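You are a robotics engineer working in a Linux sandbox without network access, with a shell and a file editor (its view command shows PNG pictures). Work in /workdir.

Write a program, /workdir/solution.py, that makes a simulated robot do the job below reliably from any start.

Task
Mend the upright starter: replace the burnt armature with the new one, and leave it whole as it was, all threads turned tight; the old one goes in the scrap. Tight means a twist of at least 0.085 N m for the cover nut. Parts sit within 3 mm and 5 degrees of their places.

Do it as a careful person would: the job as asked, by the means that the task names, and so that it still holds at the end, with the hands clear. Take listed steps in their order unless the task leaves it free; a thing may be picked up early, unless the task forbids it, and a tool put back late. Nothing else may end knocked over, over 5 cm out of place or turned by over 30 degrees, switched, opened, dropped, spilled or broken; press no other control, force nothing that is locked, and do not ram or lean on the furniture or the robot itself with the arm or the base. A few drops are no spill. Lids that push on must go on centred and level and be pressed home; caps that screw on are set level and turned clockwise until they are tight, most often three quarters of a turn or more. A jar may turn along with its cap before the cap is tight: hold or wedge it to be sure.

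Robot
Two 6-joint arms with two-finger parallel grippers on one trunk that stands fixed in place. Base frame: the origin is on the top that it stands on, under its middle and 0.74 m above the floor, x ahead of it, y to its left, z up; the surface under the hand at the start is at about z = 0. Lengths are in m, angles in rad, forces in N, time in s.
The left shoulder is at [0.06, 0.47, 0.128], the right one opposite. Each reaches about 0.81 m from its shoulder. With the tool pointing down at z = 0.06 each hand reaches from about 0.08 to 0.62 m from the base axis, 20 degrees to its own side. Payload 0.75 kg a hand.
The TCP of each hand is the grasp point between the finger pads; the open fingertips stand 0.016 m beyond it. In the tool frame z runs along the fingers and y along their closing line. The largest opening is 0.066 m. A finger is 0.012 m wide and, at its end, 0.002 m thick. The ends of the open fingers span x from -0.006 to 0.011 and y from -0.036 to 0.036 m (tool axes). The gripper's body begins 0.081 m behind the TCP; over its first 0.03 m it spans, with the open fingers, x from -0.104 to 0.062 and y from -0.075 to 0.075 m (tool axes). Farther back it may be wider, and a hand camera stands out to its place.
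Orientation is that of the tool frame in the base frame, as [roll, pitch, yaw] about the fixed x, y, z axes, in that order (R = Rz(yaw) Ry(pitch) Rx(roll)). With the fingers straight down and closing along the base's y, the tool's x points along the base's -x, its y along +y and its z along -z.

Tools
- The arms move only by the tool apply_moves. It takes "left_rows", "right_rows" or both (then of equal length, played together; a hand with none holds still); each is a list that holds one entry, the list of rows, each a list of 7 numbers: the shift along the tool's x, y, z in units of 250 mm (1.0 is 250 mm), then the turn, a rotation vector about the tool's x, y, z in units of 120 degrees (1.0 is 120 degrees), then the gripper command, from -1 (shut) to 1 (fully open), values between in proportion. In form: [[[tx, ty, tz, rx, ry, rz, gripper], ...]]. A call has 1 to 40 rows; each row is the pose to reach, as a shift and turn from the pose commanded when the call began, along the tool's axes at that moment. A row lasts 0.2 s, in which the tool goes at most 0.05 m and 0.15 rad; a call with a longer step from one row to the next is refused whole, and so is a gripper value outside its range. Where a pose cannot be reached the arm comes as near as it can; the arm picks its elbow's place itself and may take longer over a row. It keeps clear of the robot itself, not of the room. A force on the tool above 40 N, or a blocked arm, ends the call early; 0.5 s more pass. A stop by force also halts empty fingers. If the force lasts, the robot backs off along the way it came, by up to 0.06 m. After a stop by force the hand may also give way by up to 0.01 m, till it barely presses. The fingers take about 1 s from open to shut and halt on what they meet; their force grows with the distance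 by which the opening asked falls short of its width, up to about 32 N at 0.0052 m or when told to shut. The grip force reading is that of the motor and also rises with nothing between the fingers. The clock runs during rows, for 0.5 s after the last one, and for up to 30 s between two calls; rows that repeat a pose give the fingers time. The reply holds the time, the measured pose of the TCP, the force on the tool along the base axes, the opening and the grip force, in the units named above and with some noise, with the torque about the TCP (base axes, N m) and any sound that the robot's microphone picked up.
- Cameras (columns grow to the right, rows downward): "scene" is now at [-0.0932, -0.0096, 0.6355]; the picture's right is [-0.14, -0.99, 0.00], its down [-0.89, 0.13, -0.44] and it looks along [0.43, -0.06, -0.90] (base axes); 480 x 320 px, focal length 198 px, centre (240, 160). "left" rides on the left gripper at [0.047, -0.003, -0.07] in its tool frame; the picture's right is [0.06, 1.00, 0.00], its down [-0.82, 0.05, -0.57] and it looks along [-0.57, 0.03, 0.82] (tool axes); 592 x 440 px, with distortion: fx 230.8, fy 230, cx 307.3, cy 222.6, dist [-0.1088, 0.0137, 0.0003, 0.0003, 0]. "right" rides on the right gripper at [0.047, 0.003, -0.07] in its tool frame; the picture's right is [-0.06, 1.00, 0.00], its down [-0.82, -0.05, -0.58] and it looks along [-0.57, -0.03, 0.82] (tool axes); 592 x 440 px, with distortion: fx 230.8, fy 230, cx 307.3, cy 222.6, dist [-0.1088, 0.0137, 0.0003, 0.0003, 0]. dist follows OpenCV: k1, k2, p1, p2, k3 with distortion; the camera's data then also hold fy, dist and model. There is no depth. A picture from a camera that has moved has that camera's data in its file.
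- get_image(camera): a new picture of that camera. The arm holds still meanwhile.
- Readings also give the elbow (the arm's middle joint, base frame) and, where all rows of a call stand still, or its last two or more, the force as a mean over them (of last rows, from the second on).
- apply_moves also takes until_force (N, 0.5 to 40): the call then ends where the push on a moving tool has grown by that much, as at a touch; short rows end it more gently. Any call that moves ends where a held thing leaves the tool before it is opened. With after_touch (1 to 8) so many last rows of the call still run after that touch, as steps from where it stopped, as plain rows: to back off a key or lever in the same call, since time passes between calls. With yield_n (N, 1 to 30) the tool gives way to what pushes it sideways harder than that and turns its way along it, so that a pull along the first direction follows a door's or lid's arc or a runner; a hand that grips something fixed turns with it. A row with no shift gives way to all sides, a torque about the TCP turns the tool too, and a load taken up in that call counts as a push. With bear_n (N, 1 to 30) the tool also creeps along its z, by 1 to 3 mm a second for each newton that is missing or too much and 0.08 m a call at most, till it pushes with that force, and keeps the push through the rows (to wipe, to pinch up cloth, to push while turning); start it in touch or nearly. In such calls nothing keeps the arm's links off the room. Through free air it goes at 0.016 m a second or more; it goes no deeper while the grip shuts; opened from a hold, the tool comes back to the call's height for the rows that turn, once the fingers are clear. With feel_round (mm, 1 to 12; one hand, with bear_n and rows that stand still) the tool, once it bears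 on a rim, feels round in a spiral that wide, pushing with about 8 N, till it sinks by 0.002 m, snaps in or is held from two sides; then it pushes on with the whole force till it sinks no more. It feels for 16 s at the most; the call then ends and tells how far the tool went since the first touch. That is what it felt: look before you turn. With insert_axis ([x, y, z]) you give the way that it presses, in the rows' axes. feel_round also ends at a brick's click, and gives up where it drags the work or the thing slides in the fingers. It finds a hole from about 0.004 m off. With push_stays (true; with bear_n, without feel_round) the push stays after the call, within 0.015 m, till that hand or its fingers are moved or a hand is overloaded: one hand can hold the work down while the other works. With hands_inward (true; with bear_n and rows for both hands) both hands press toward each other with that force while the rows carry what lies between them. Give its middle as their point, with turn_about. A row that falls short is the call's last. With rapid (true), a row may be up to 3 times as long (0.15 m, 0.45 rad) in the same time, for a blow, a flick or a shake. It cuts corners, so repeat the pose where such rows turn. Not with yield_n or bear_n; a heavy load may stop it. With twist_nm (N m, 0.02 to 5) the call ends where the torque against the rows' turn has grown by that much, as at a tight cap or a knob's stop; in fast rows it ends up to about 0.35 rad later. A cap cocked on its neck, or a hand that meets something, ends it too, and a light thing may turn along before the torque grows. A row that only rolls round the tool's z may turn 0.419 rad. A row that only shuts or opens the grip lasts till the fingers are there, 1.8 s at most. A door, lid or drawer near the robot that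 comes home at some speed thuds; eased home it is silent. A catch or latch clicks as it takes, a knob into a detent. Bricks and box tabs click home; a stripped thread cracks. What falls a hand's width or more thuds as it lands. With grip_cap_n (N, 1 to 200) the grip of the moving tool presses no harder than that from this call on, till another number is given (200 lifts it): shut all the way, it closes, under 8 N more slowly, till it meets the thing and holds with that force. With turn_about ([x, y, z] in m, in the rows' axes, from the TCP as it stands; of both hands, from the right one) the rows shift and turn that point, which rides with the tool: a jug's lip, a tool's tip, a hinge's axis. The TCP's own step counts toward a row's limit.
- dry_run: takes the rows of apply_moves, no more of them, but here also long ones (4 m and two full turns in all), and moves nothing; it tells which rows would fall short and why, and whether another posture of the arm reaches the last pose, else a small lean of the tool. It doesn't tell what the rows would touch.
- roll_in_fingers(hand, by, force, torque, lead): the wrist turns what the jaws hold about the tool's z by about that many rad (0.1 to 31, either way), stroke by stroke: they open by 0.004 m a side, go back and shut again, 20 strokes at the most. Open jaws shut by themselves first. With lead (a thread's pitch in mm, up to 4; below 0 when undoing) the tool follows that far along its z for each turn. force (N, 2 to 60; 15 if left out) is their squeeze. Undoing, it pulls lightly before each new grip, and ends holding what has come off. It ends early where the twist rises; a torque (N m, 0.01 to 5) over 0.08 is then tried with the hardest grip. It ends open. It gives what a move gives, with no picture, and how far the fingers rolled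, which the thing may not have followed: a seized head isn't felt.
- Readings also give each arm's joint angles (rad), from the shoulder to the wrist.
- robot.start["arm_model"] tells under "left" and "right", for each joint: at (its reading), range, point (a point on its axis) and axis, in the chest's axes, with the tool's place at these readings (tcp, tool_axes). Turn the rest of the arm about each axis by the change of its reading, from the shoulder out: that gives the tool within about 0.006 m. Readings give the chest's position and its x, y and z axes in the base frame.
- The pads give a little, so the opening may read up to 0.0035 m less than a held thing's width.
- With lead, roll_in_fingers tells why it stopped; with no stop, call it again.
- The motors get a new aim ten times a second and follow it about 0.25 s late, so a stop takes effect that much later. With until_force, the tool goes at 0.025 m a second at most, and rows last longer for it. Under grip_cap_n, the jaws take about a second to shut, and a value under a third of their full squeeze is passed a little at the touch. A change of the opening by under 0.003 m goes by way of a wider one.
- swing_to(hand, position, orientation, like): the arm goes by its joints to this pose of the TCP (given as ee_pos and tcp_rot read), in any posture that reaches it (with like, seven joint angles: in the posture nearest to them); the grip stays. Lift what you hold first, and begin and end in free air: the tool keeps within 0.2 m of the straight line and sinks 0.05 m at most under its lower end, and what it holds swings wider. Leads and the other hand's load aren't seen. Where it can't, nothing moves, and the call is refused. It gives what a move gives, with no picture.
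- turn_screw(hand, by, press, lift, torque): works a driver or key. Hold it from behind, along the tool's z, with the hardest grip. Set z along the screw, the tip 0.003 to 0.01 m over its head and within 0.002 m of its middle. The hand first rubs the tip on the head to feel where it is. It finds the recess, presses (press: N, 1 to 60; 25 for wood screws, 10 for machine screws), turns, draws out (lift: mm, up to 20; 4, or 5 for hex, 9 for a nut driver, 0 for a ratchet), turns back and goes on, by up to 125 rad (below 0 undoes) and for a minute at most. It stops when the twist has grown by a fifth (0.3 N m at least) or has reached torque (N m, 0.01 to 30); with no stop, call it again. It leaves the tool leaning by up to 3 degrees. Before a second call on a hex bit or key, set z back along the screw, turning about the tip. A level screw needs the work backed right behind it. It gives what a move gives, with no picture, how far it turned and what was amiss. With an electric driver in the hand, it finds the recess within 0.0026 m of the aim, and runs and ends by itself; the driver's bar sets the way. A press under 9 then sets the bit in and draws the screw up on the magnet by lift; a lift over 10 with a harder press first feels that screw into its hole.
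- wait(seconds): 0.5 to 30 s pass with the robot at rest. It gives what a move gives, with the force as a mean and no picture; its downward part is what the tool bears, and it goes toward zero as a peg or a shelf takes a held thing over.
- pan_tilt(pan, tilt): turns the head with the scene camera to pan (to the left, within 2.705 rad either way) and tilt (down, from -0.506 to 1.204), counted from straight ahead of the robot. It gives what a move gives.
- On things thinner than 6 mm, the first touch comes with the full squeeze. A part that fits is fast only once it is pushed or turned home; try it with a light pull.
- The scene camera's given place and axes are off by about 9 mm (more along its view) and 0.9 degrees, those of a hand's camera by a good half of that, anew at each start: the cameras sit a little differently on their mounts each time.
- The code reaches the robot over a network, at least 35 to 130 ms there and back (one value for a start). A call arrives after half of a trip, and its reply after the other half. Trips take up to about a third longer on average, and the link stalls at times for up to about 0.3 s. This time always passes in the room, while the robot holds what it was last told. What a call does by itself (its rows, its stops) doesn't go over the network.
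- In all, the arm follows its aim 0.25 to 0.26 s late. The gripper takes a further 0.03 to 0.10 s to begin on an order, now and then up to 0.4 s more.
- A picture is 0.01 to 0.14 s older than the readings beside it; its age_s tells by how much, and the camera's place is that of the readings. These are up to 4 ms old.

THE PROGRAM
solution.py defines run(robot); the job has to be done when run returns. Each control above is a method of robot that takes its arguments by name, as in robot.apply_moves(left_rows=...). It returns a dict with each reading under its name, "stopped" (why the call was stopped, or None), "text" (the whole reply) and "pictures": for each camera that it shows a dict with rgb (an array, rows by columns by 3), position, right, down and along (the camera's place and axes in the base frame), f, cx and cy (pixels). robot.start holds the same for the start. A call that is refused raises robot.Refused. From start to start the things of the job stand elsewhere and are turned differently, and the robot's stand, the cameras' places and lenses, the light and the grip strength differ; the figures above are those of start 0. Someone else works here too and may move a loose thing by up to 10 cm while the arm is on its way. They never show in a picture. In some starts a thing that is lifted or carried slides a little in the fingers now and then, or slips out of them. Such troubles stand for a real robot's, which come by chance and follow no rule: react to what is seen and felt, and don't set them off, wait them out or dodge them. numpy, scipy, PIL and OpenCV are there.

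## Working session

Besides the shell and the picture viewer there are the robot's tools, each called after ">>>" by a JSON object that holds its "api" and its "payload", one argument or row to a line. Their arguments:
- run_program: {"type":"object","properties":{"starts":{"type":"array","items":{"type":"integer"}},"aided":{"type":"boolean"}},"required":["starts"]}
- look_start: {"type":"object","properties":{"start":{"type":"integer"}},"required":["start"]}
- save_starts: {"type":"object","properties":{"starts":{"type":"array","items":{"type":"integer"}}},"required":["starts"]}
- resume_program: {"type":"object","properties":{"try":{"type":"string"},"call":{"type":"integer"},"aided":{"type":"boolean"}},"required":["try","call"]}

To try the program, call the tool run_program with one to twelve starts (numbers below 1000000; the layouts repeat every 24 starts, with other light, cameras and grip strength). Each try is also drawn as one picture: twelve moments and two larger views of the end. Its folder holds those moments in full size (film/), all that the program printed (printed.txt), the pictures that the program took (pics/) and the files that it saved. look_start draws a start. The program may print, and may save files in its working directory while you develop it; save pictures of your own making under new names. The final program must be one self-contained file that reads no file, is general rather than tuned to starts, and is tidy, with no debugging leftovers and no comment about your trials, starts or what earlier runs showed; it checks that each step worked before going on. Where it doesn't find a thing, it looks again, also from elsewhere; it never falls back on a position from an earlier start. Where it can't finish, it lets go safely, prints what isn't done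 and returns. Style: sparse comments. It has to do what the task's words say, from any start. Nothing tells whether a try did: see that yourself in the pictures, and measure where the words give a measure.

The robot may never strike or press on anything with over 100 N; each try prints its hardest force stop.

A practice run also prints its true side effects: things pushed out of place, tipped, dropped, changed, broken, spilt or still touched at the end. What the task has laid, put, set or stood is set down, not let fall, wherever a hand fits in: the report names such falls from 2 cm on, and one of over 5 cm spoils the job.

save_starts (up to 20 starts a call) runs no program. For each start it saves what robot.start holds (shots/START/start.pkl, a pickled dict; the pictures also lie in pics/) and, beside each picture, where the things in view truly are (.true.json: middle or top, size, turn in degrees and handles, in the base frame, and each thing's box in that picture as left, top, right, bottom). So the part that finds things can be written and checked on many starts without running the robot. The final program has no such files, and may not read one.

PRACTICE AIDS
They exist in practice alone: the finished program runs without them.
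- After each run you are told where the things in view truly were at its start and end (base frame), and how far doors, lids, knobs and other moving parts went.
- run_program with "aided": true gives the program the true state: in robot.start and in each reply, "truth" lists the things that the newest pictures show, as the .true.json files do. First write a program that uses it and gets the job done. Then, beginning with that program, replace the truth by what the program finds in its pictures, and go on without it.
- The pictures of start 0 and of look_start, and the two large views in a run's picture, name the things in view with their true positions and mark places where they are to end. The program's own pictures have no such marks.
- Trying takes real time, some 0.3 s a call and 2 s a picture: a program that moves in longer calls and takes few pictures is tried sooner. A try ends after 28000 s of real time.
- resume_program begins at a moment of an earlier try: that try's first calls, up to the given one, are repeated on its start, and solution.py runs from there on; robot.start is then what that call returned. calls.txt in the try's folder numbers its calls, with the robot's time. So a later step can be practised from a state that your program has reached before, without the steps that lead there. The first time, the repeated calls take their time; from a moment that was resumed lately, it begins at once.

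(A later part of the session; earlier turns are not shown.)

View /workdir/tmp/multi_0.png

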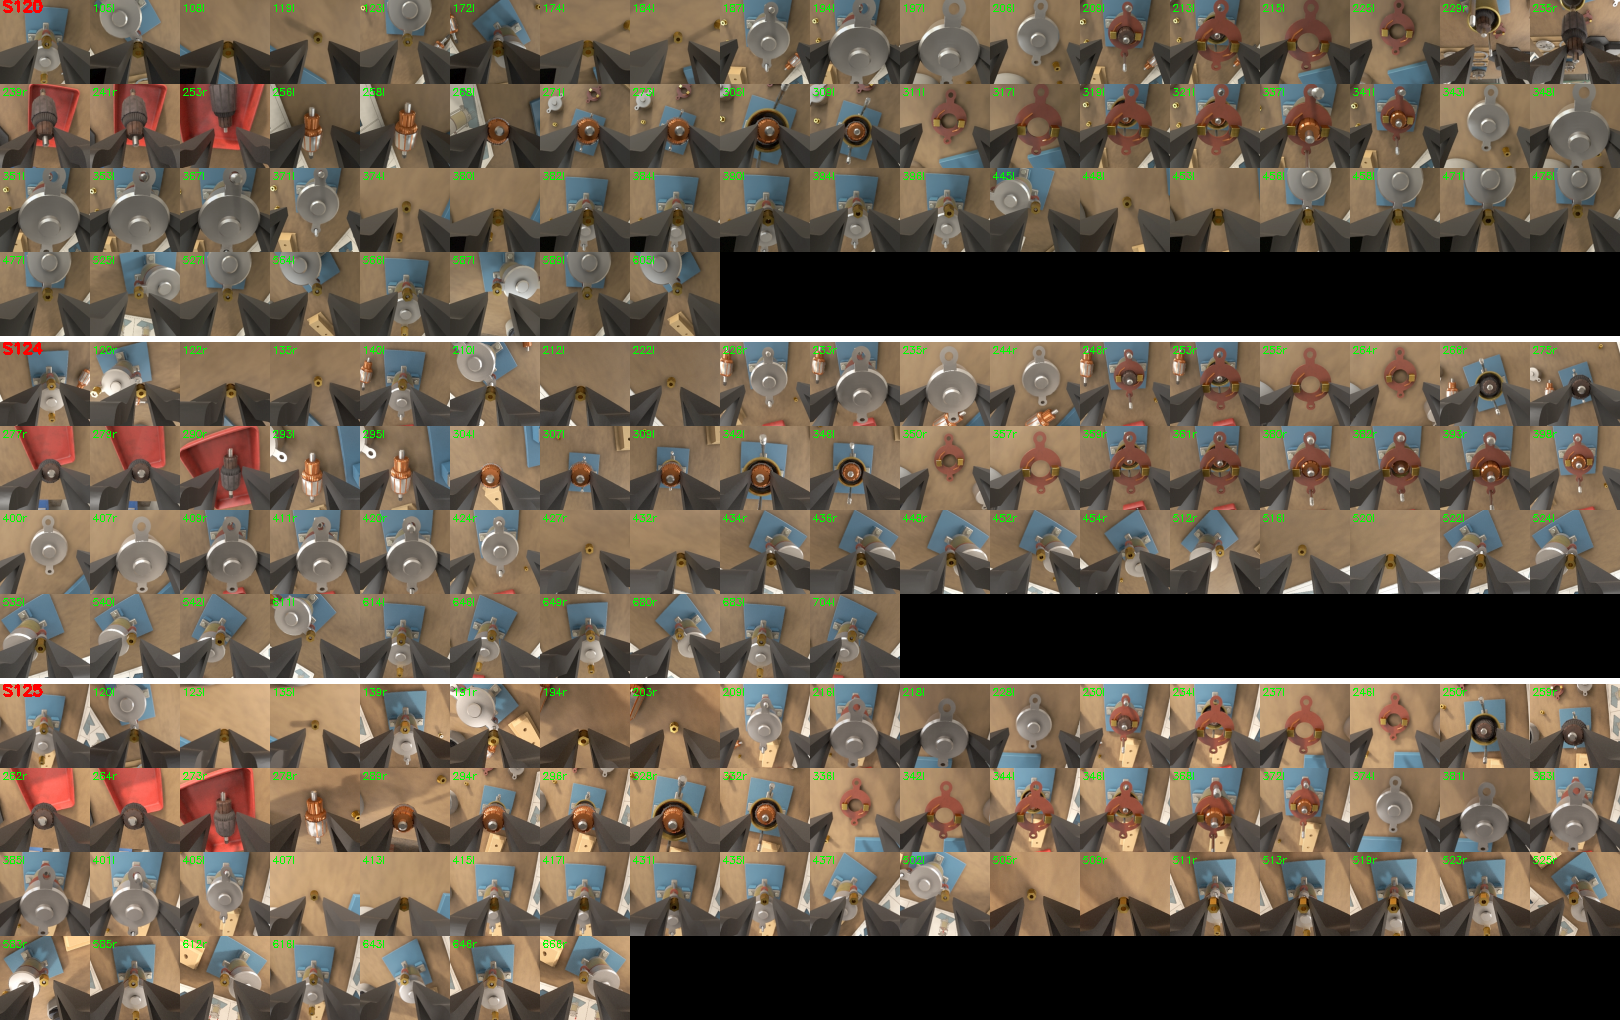

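View /workdir/tmp/multi_1.png

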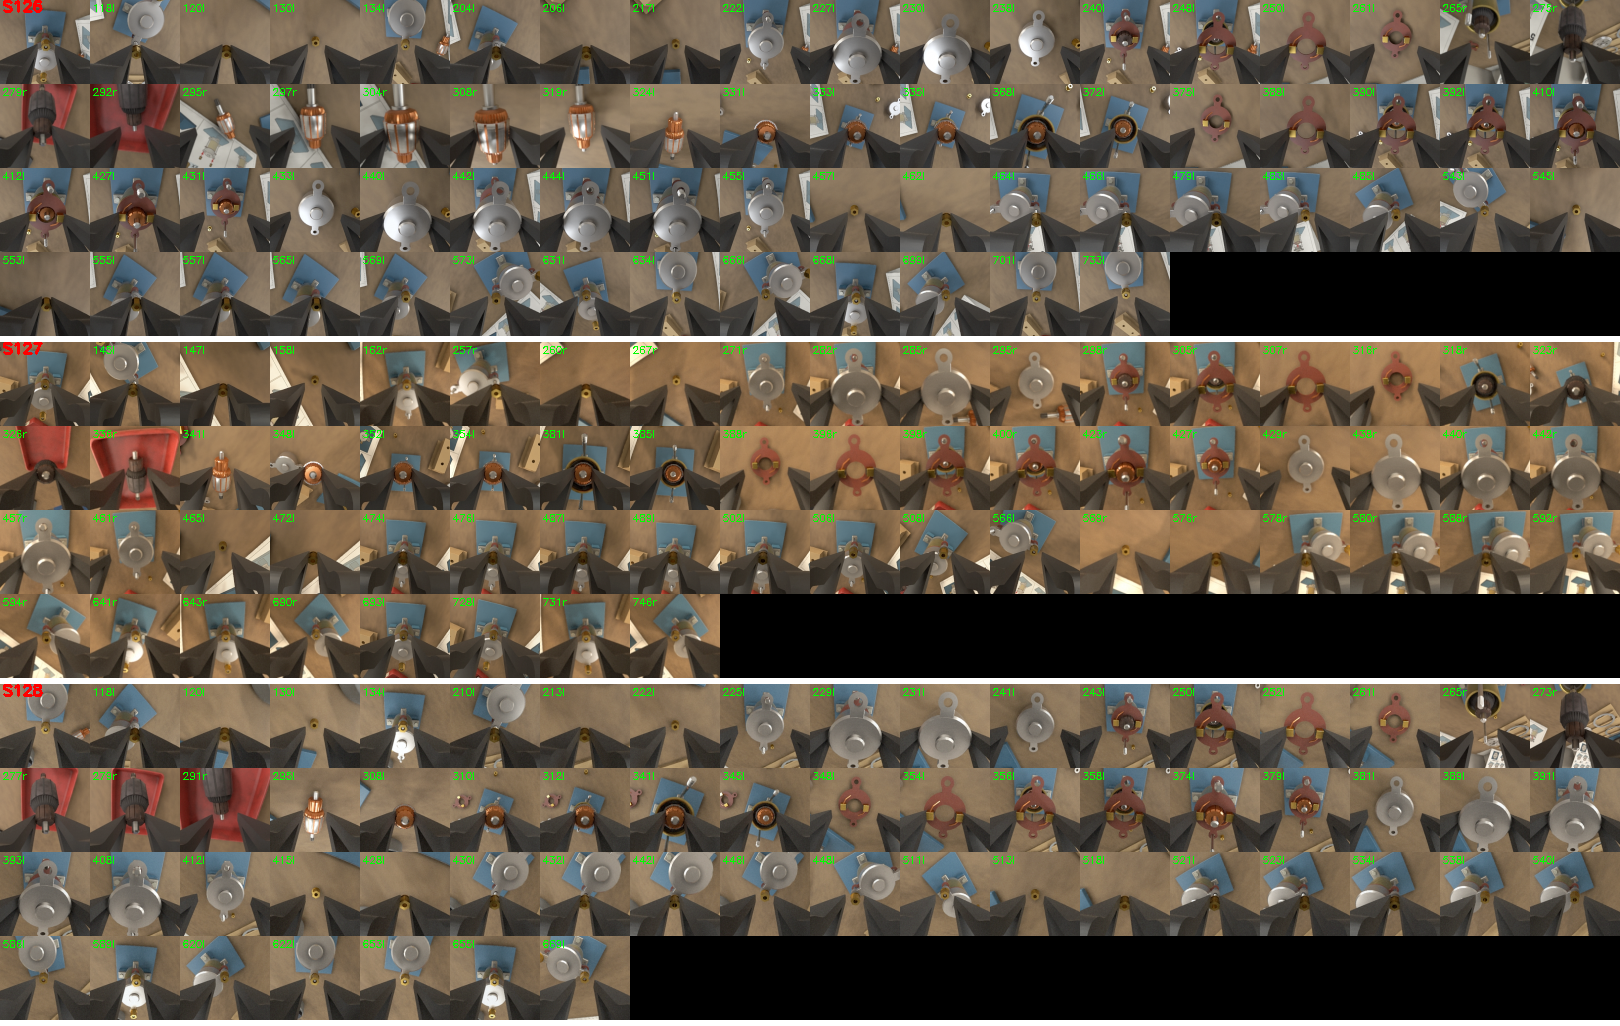

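View /workdir/tmp/multi_2.png

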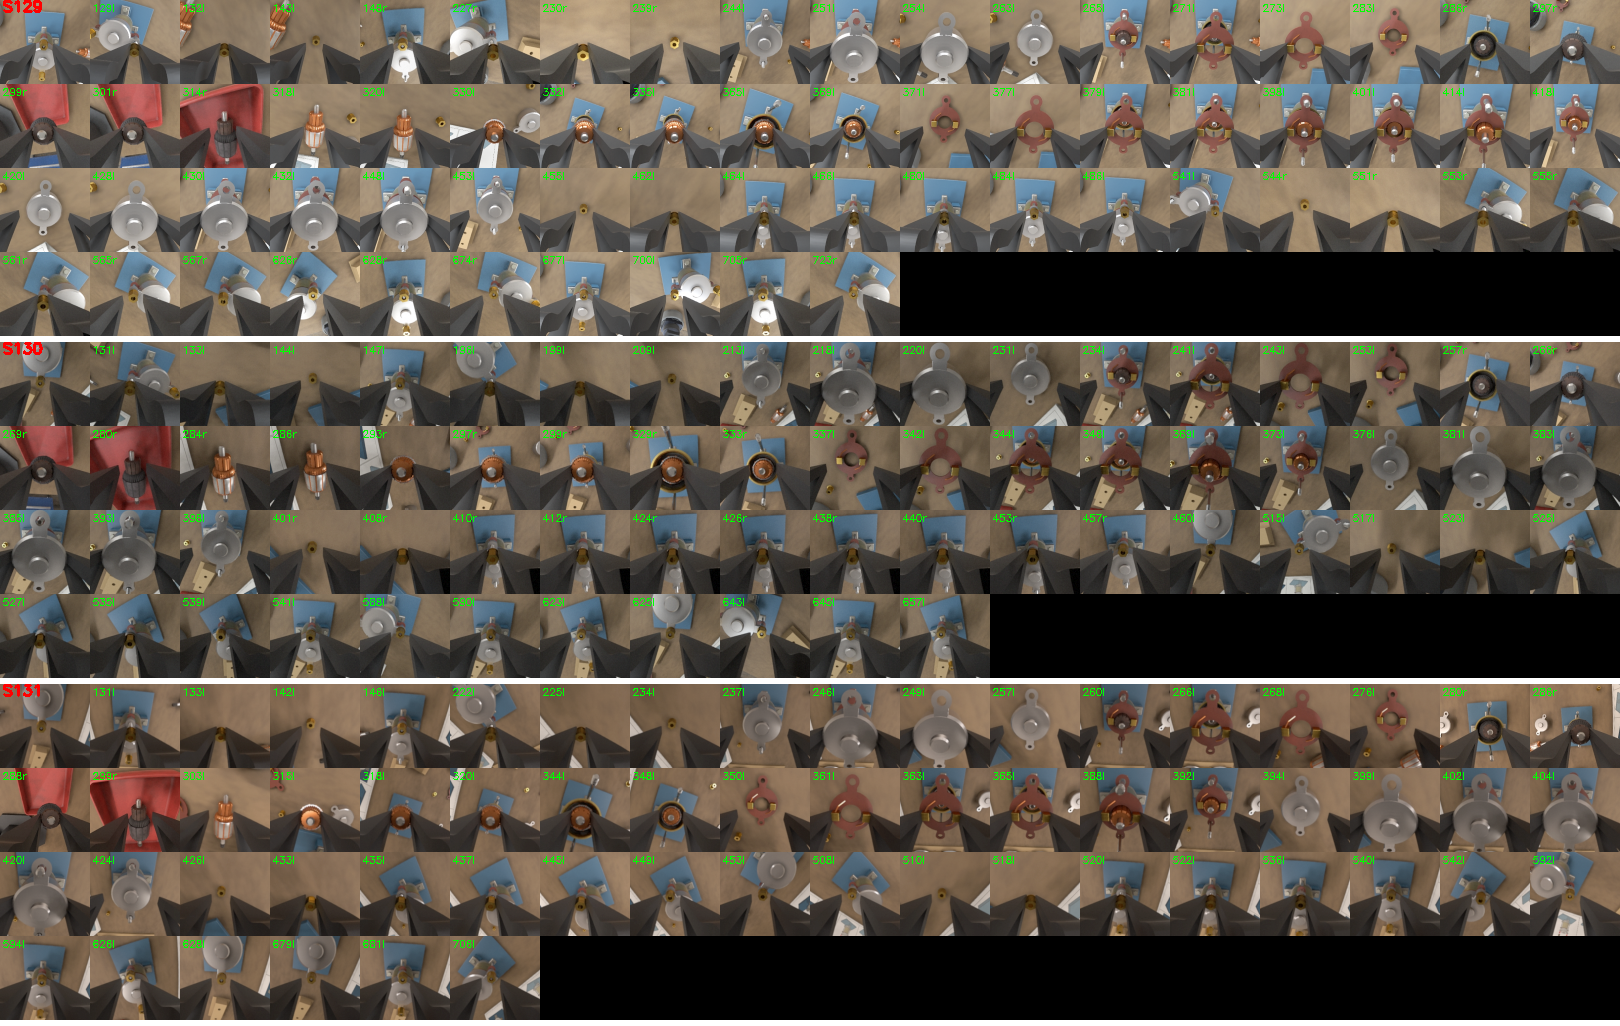

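View /workdir/tmp/multi_3.png

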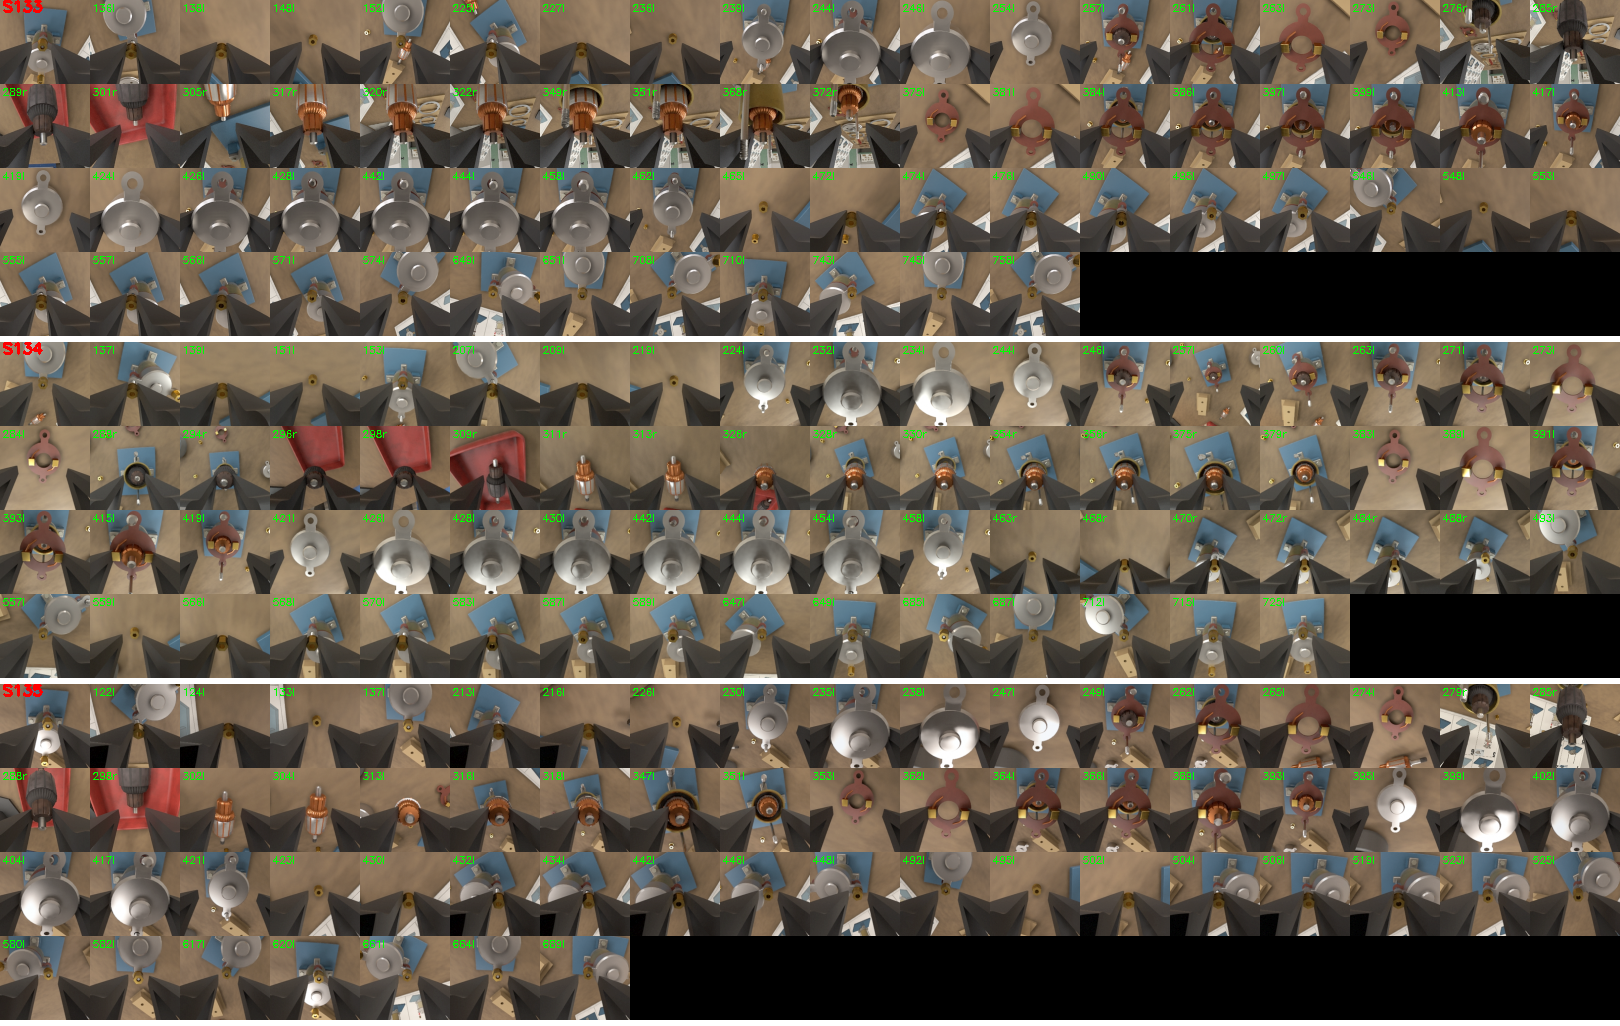

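View /workdir/tmp/multi_4.png

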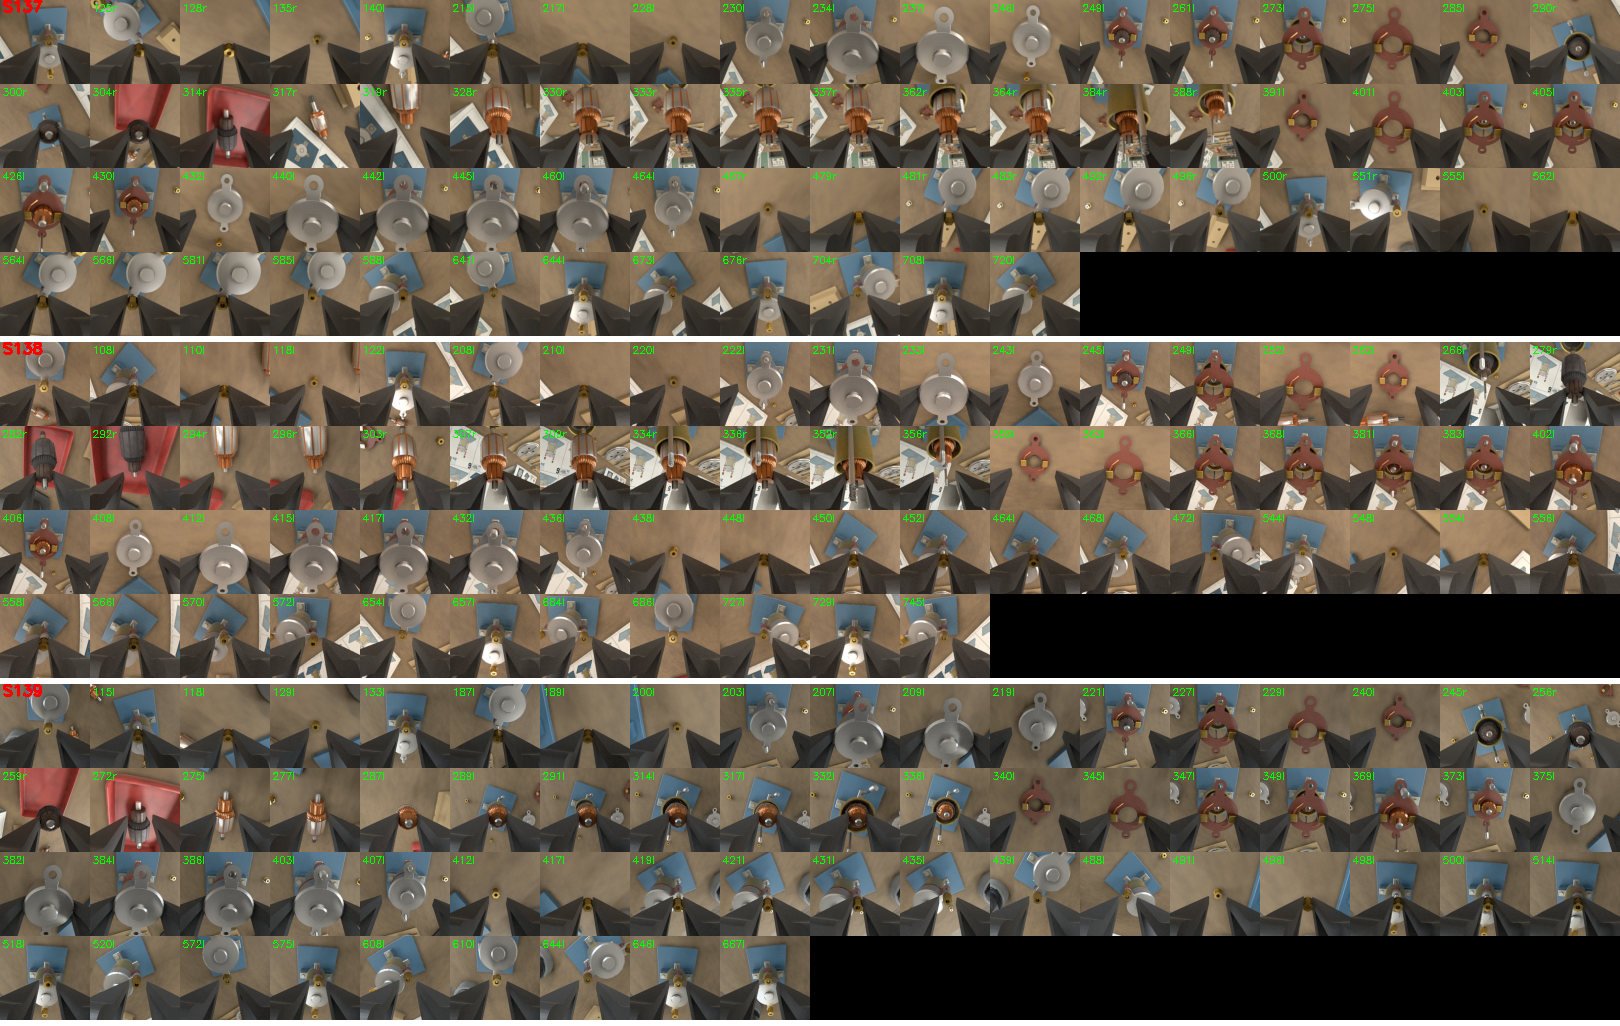

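View /workdir/tmp/multi_5.png

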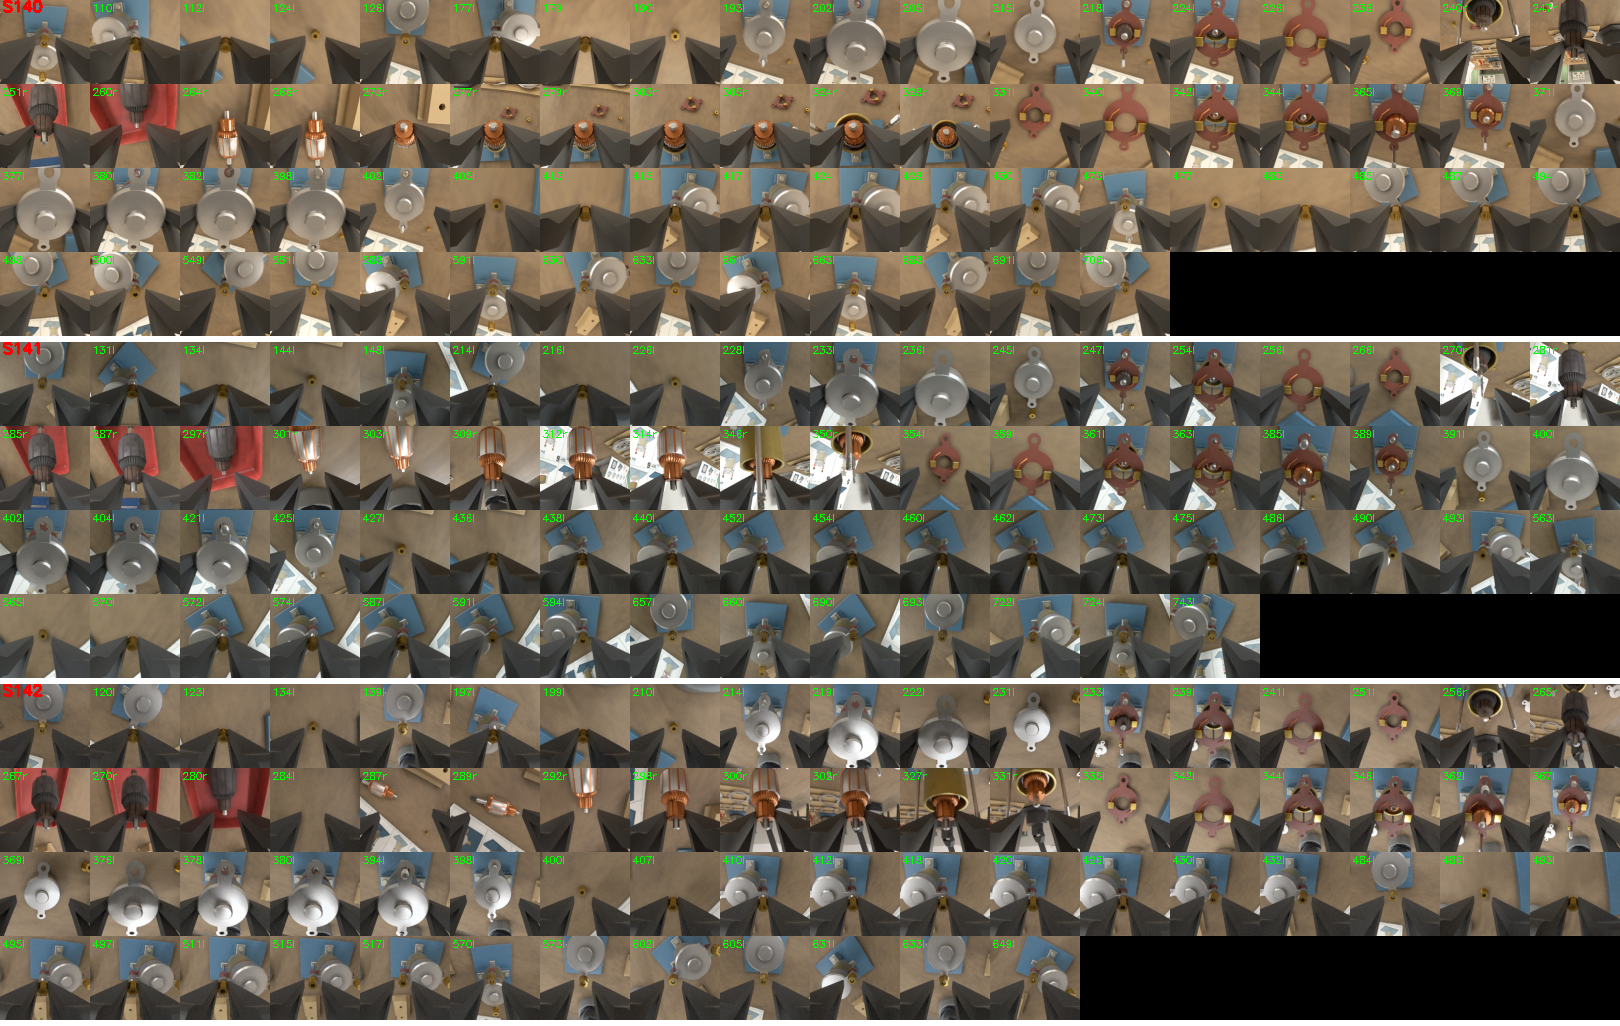

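View /workdir/tmp/multi_6.png

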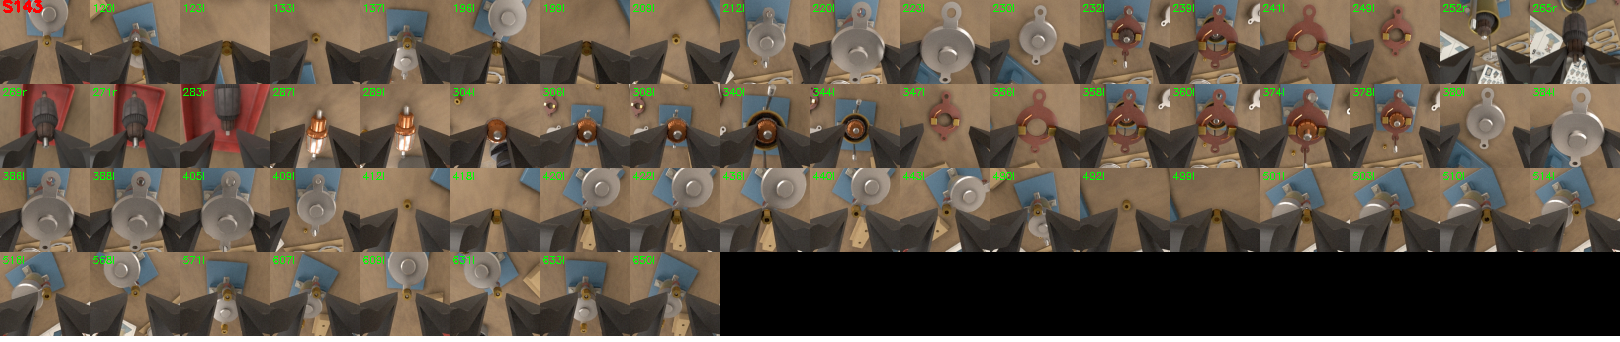

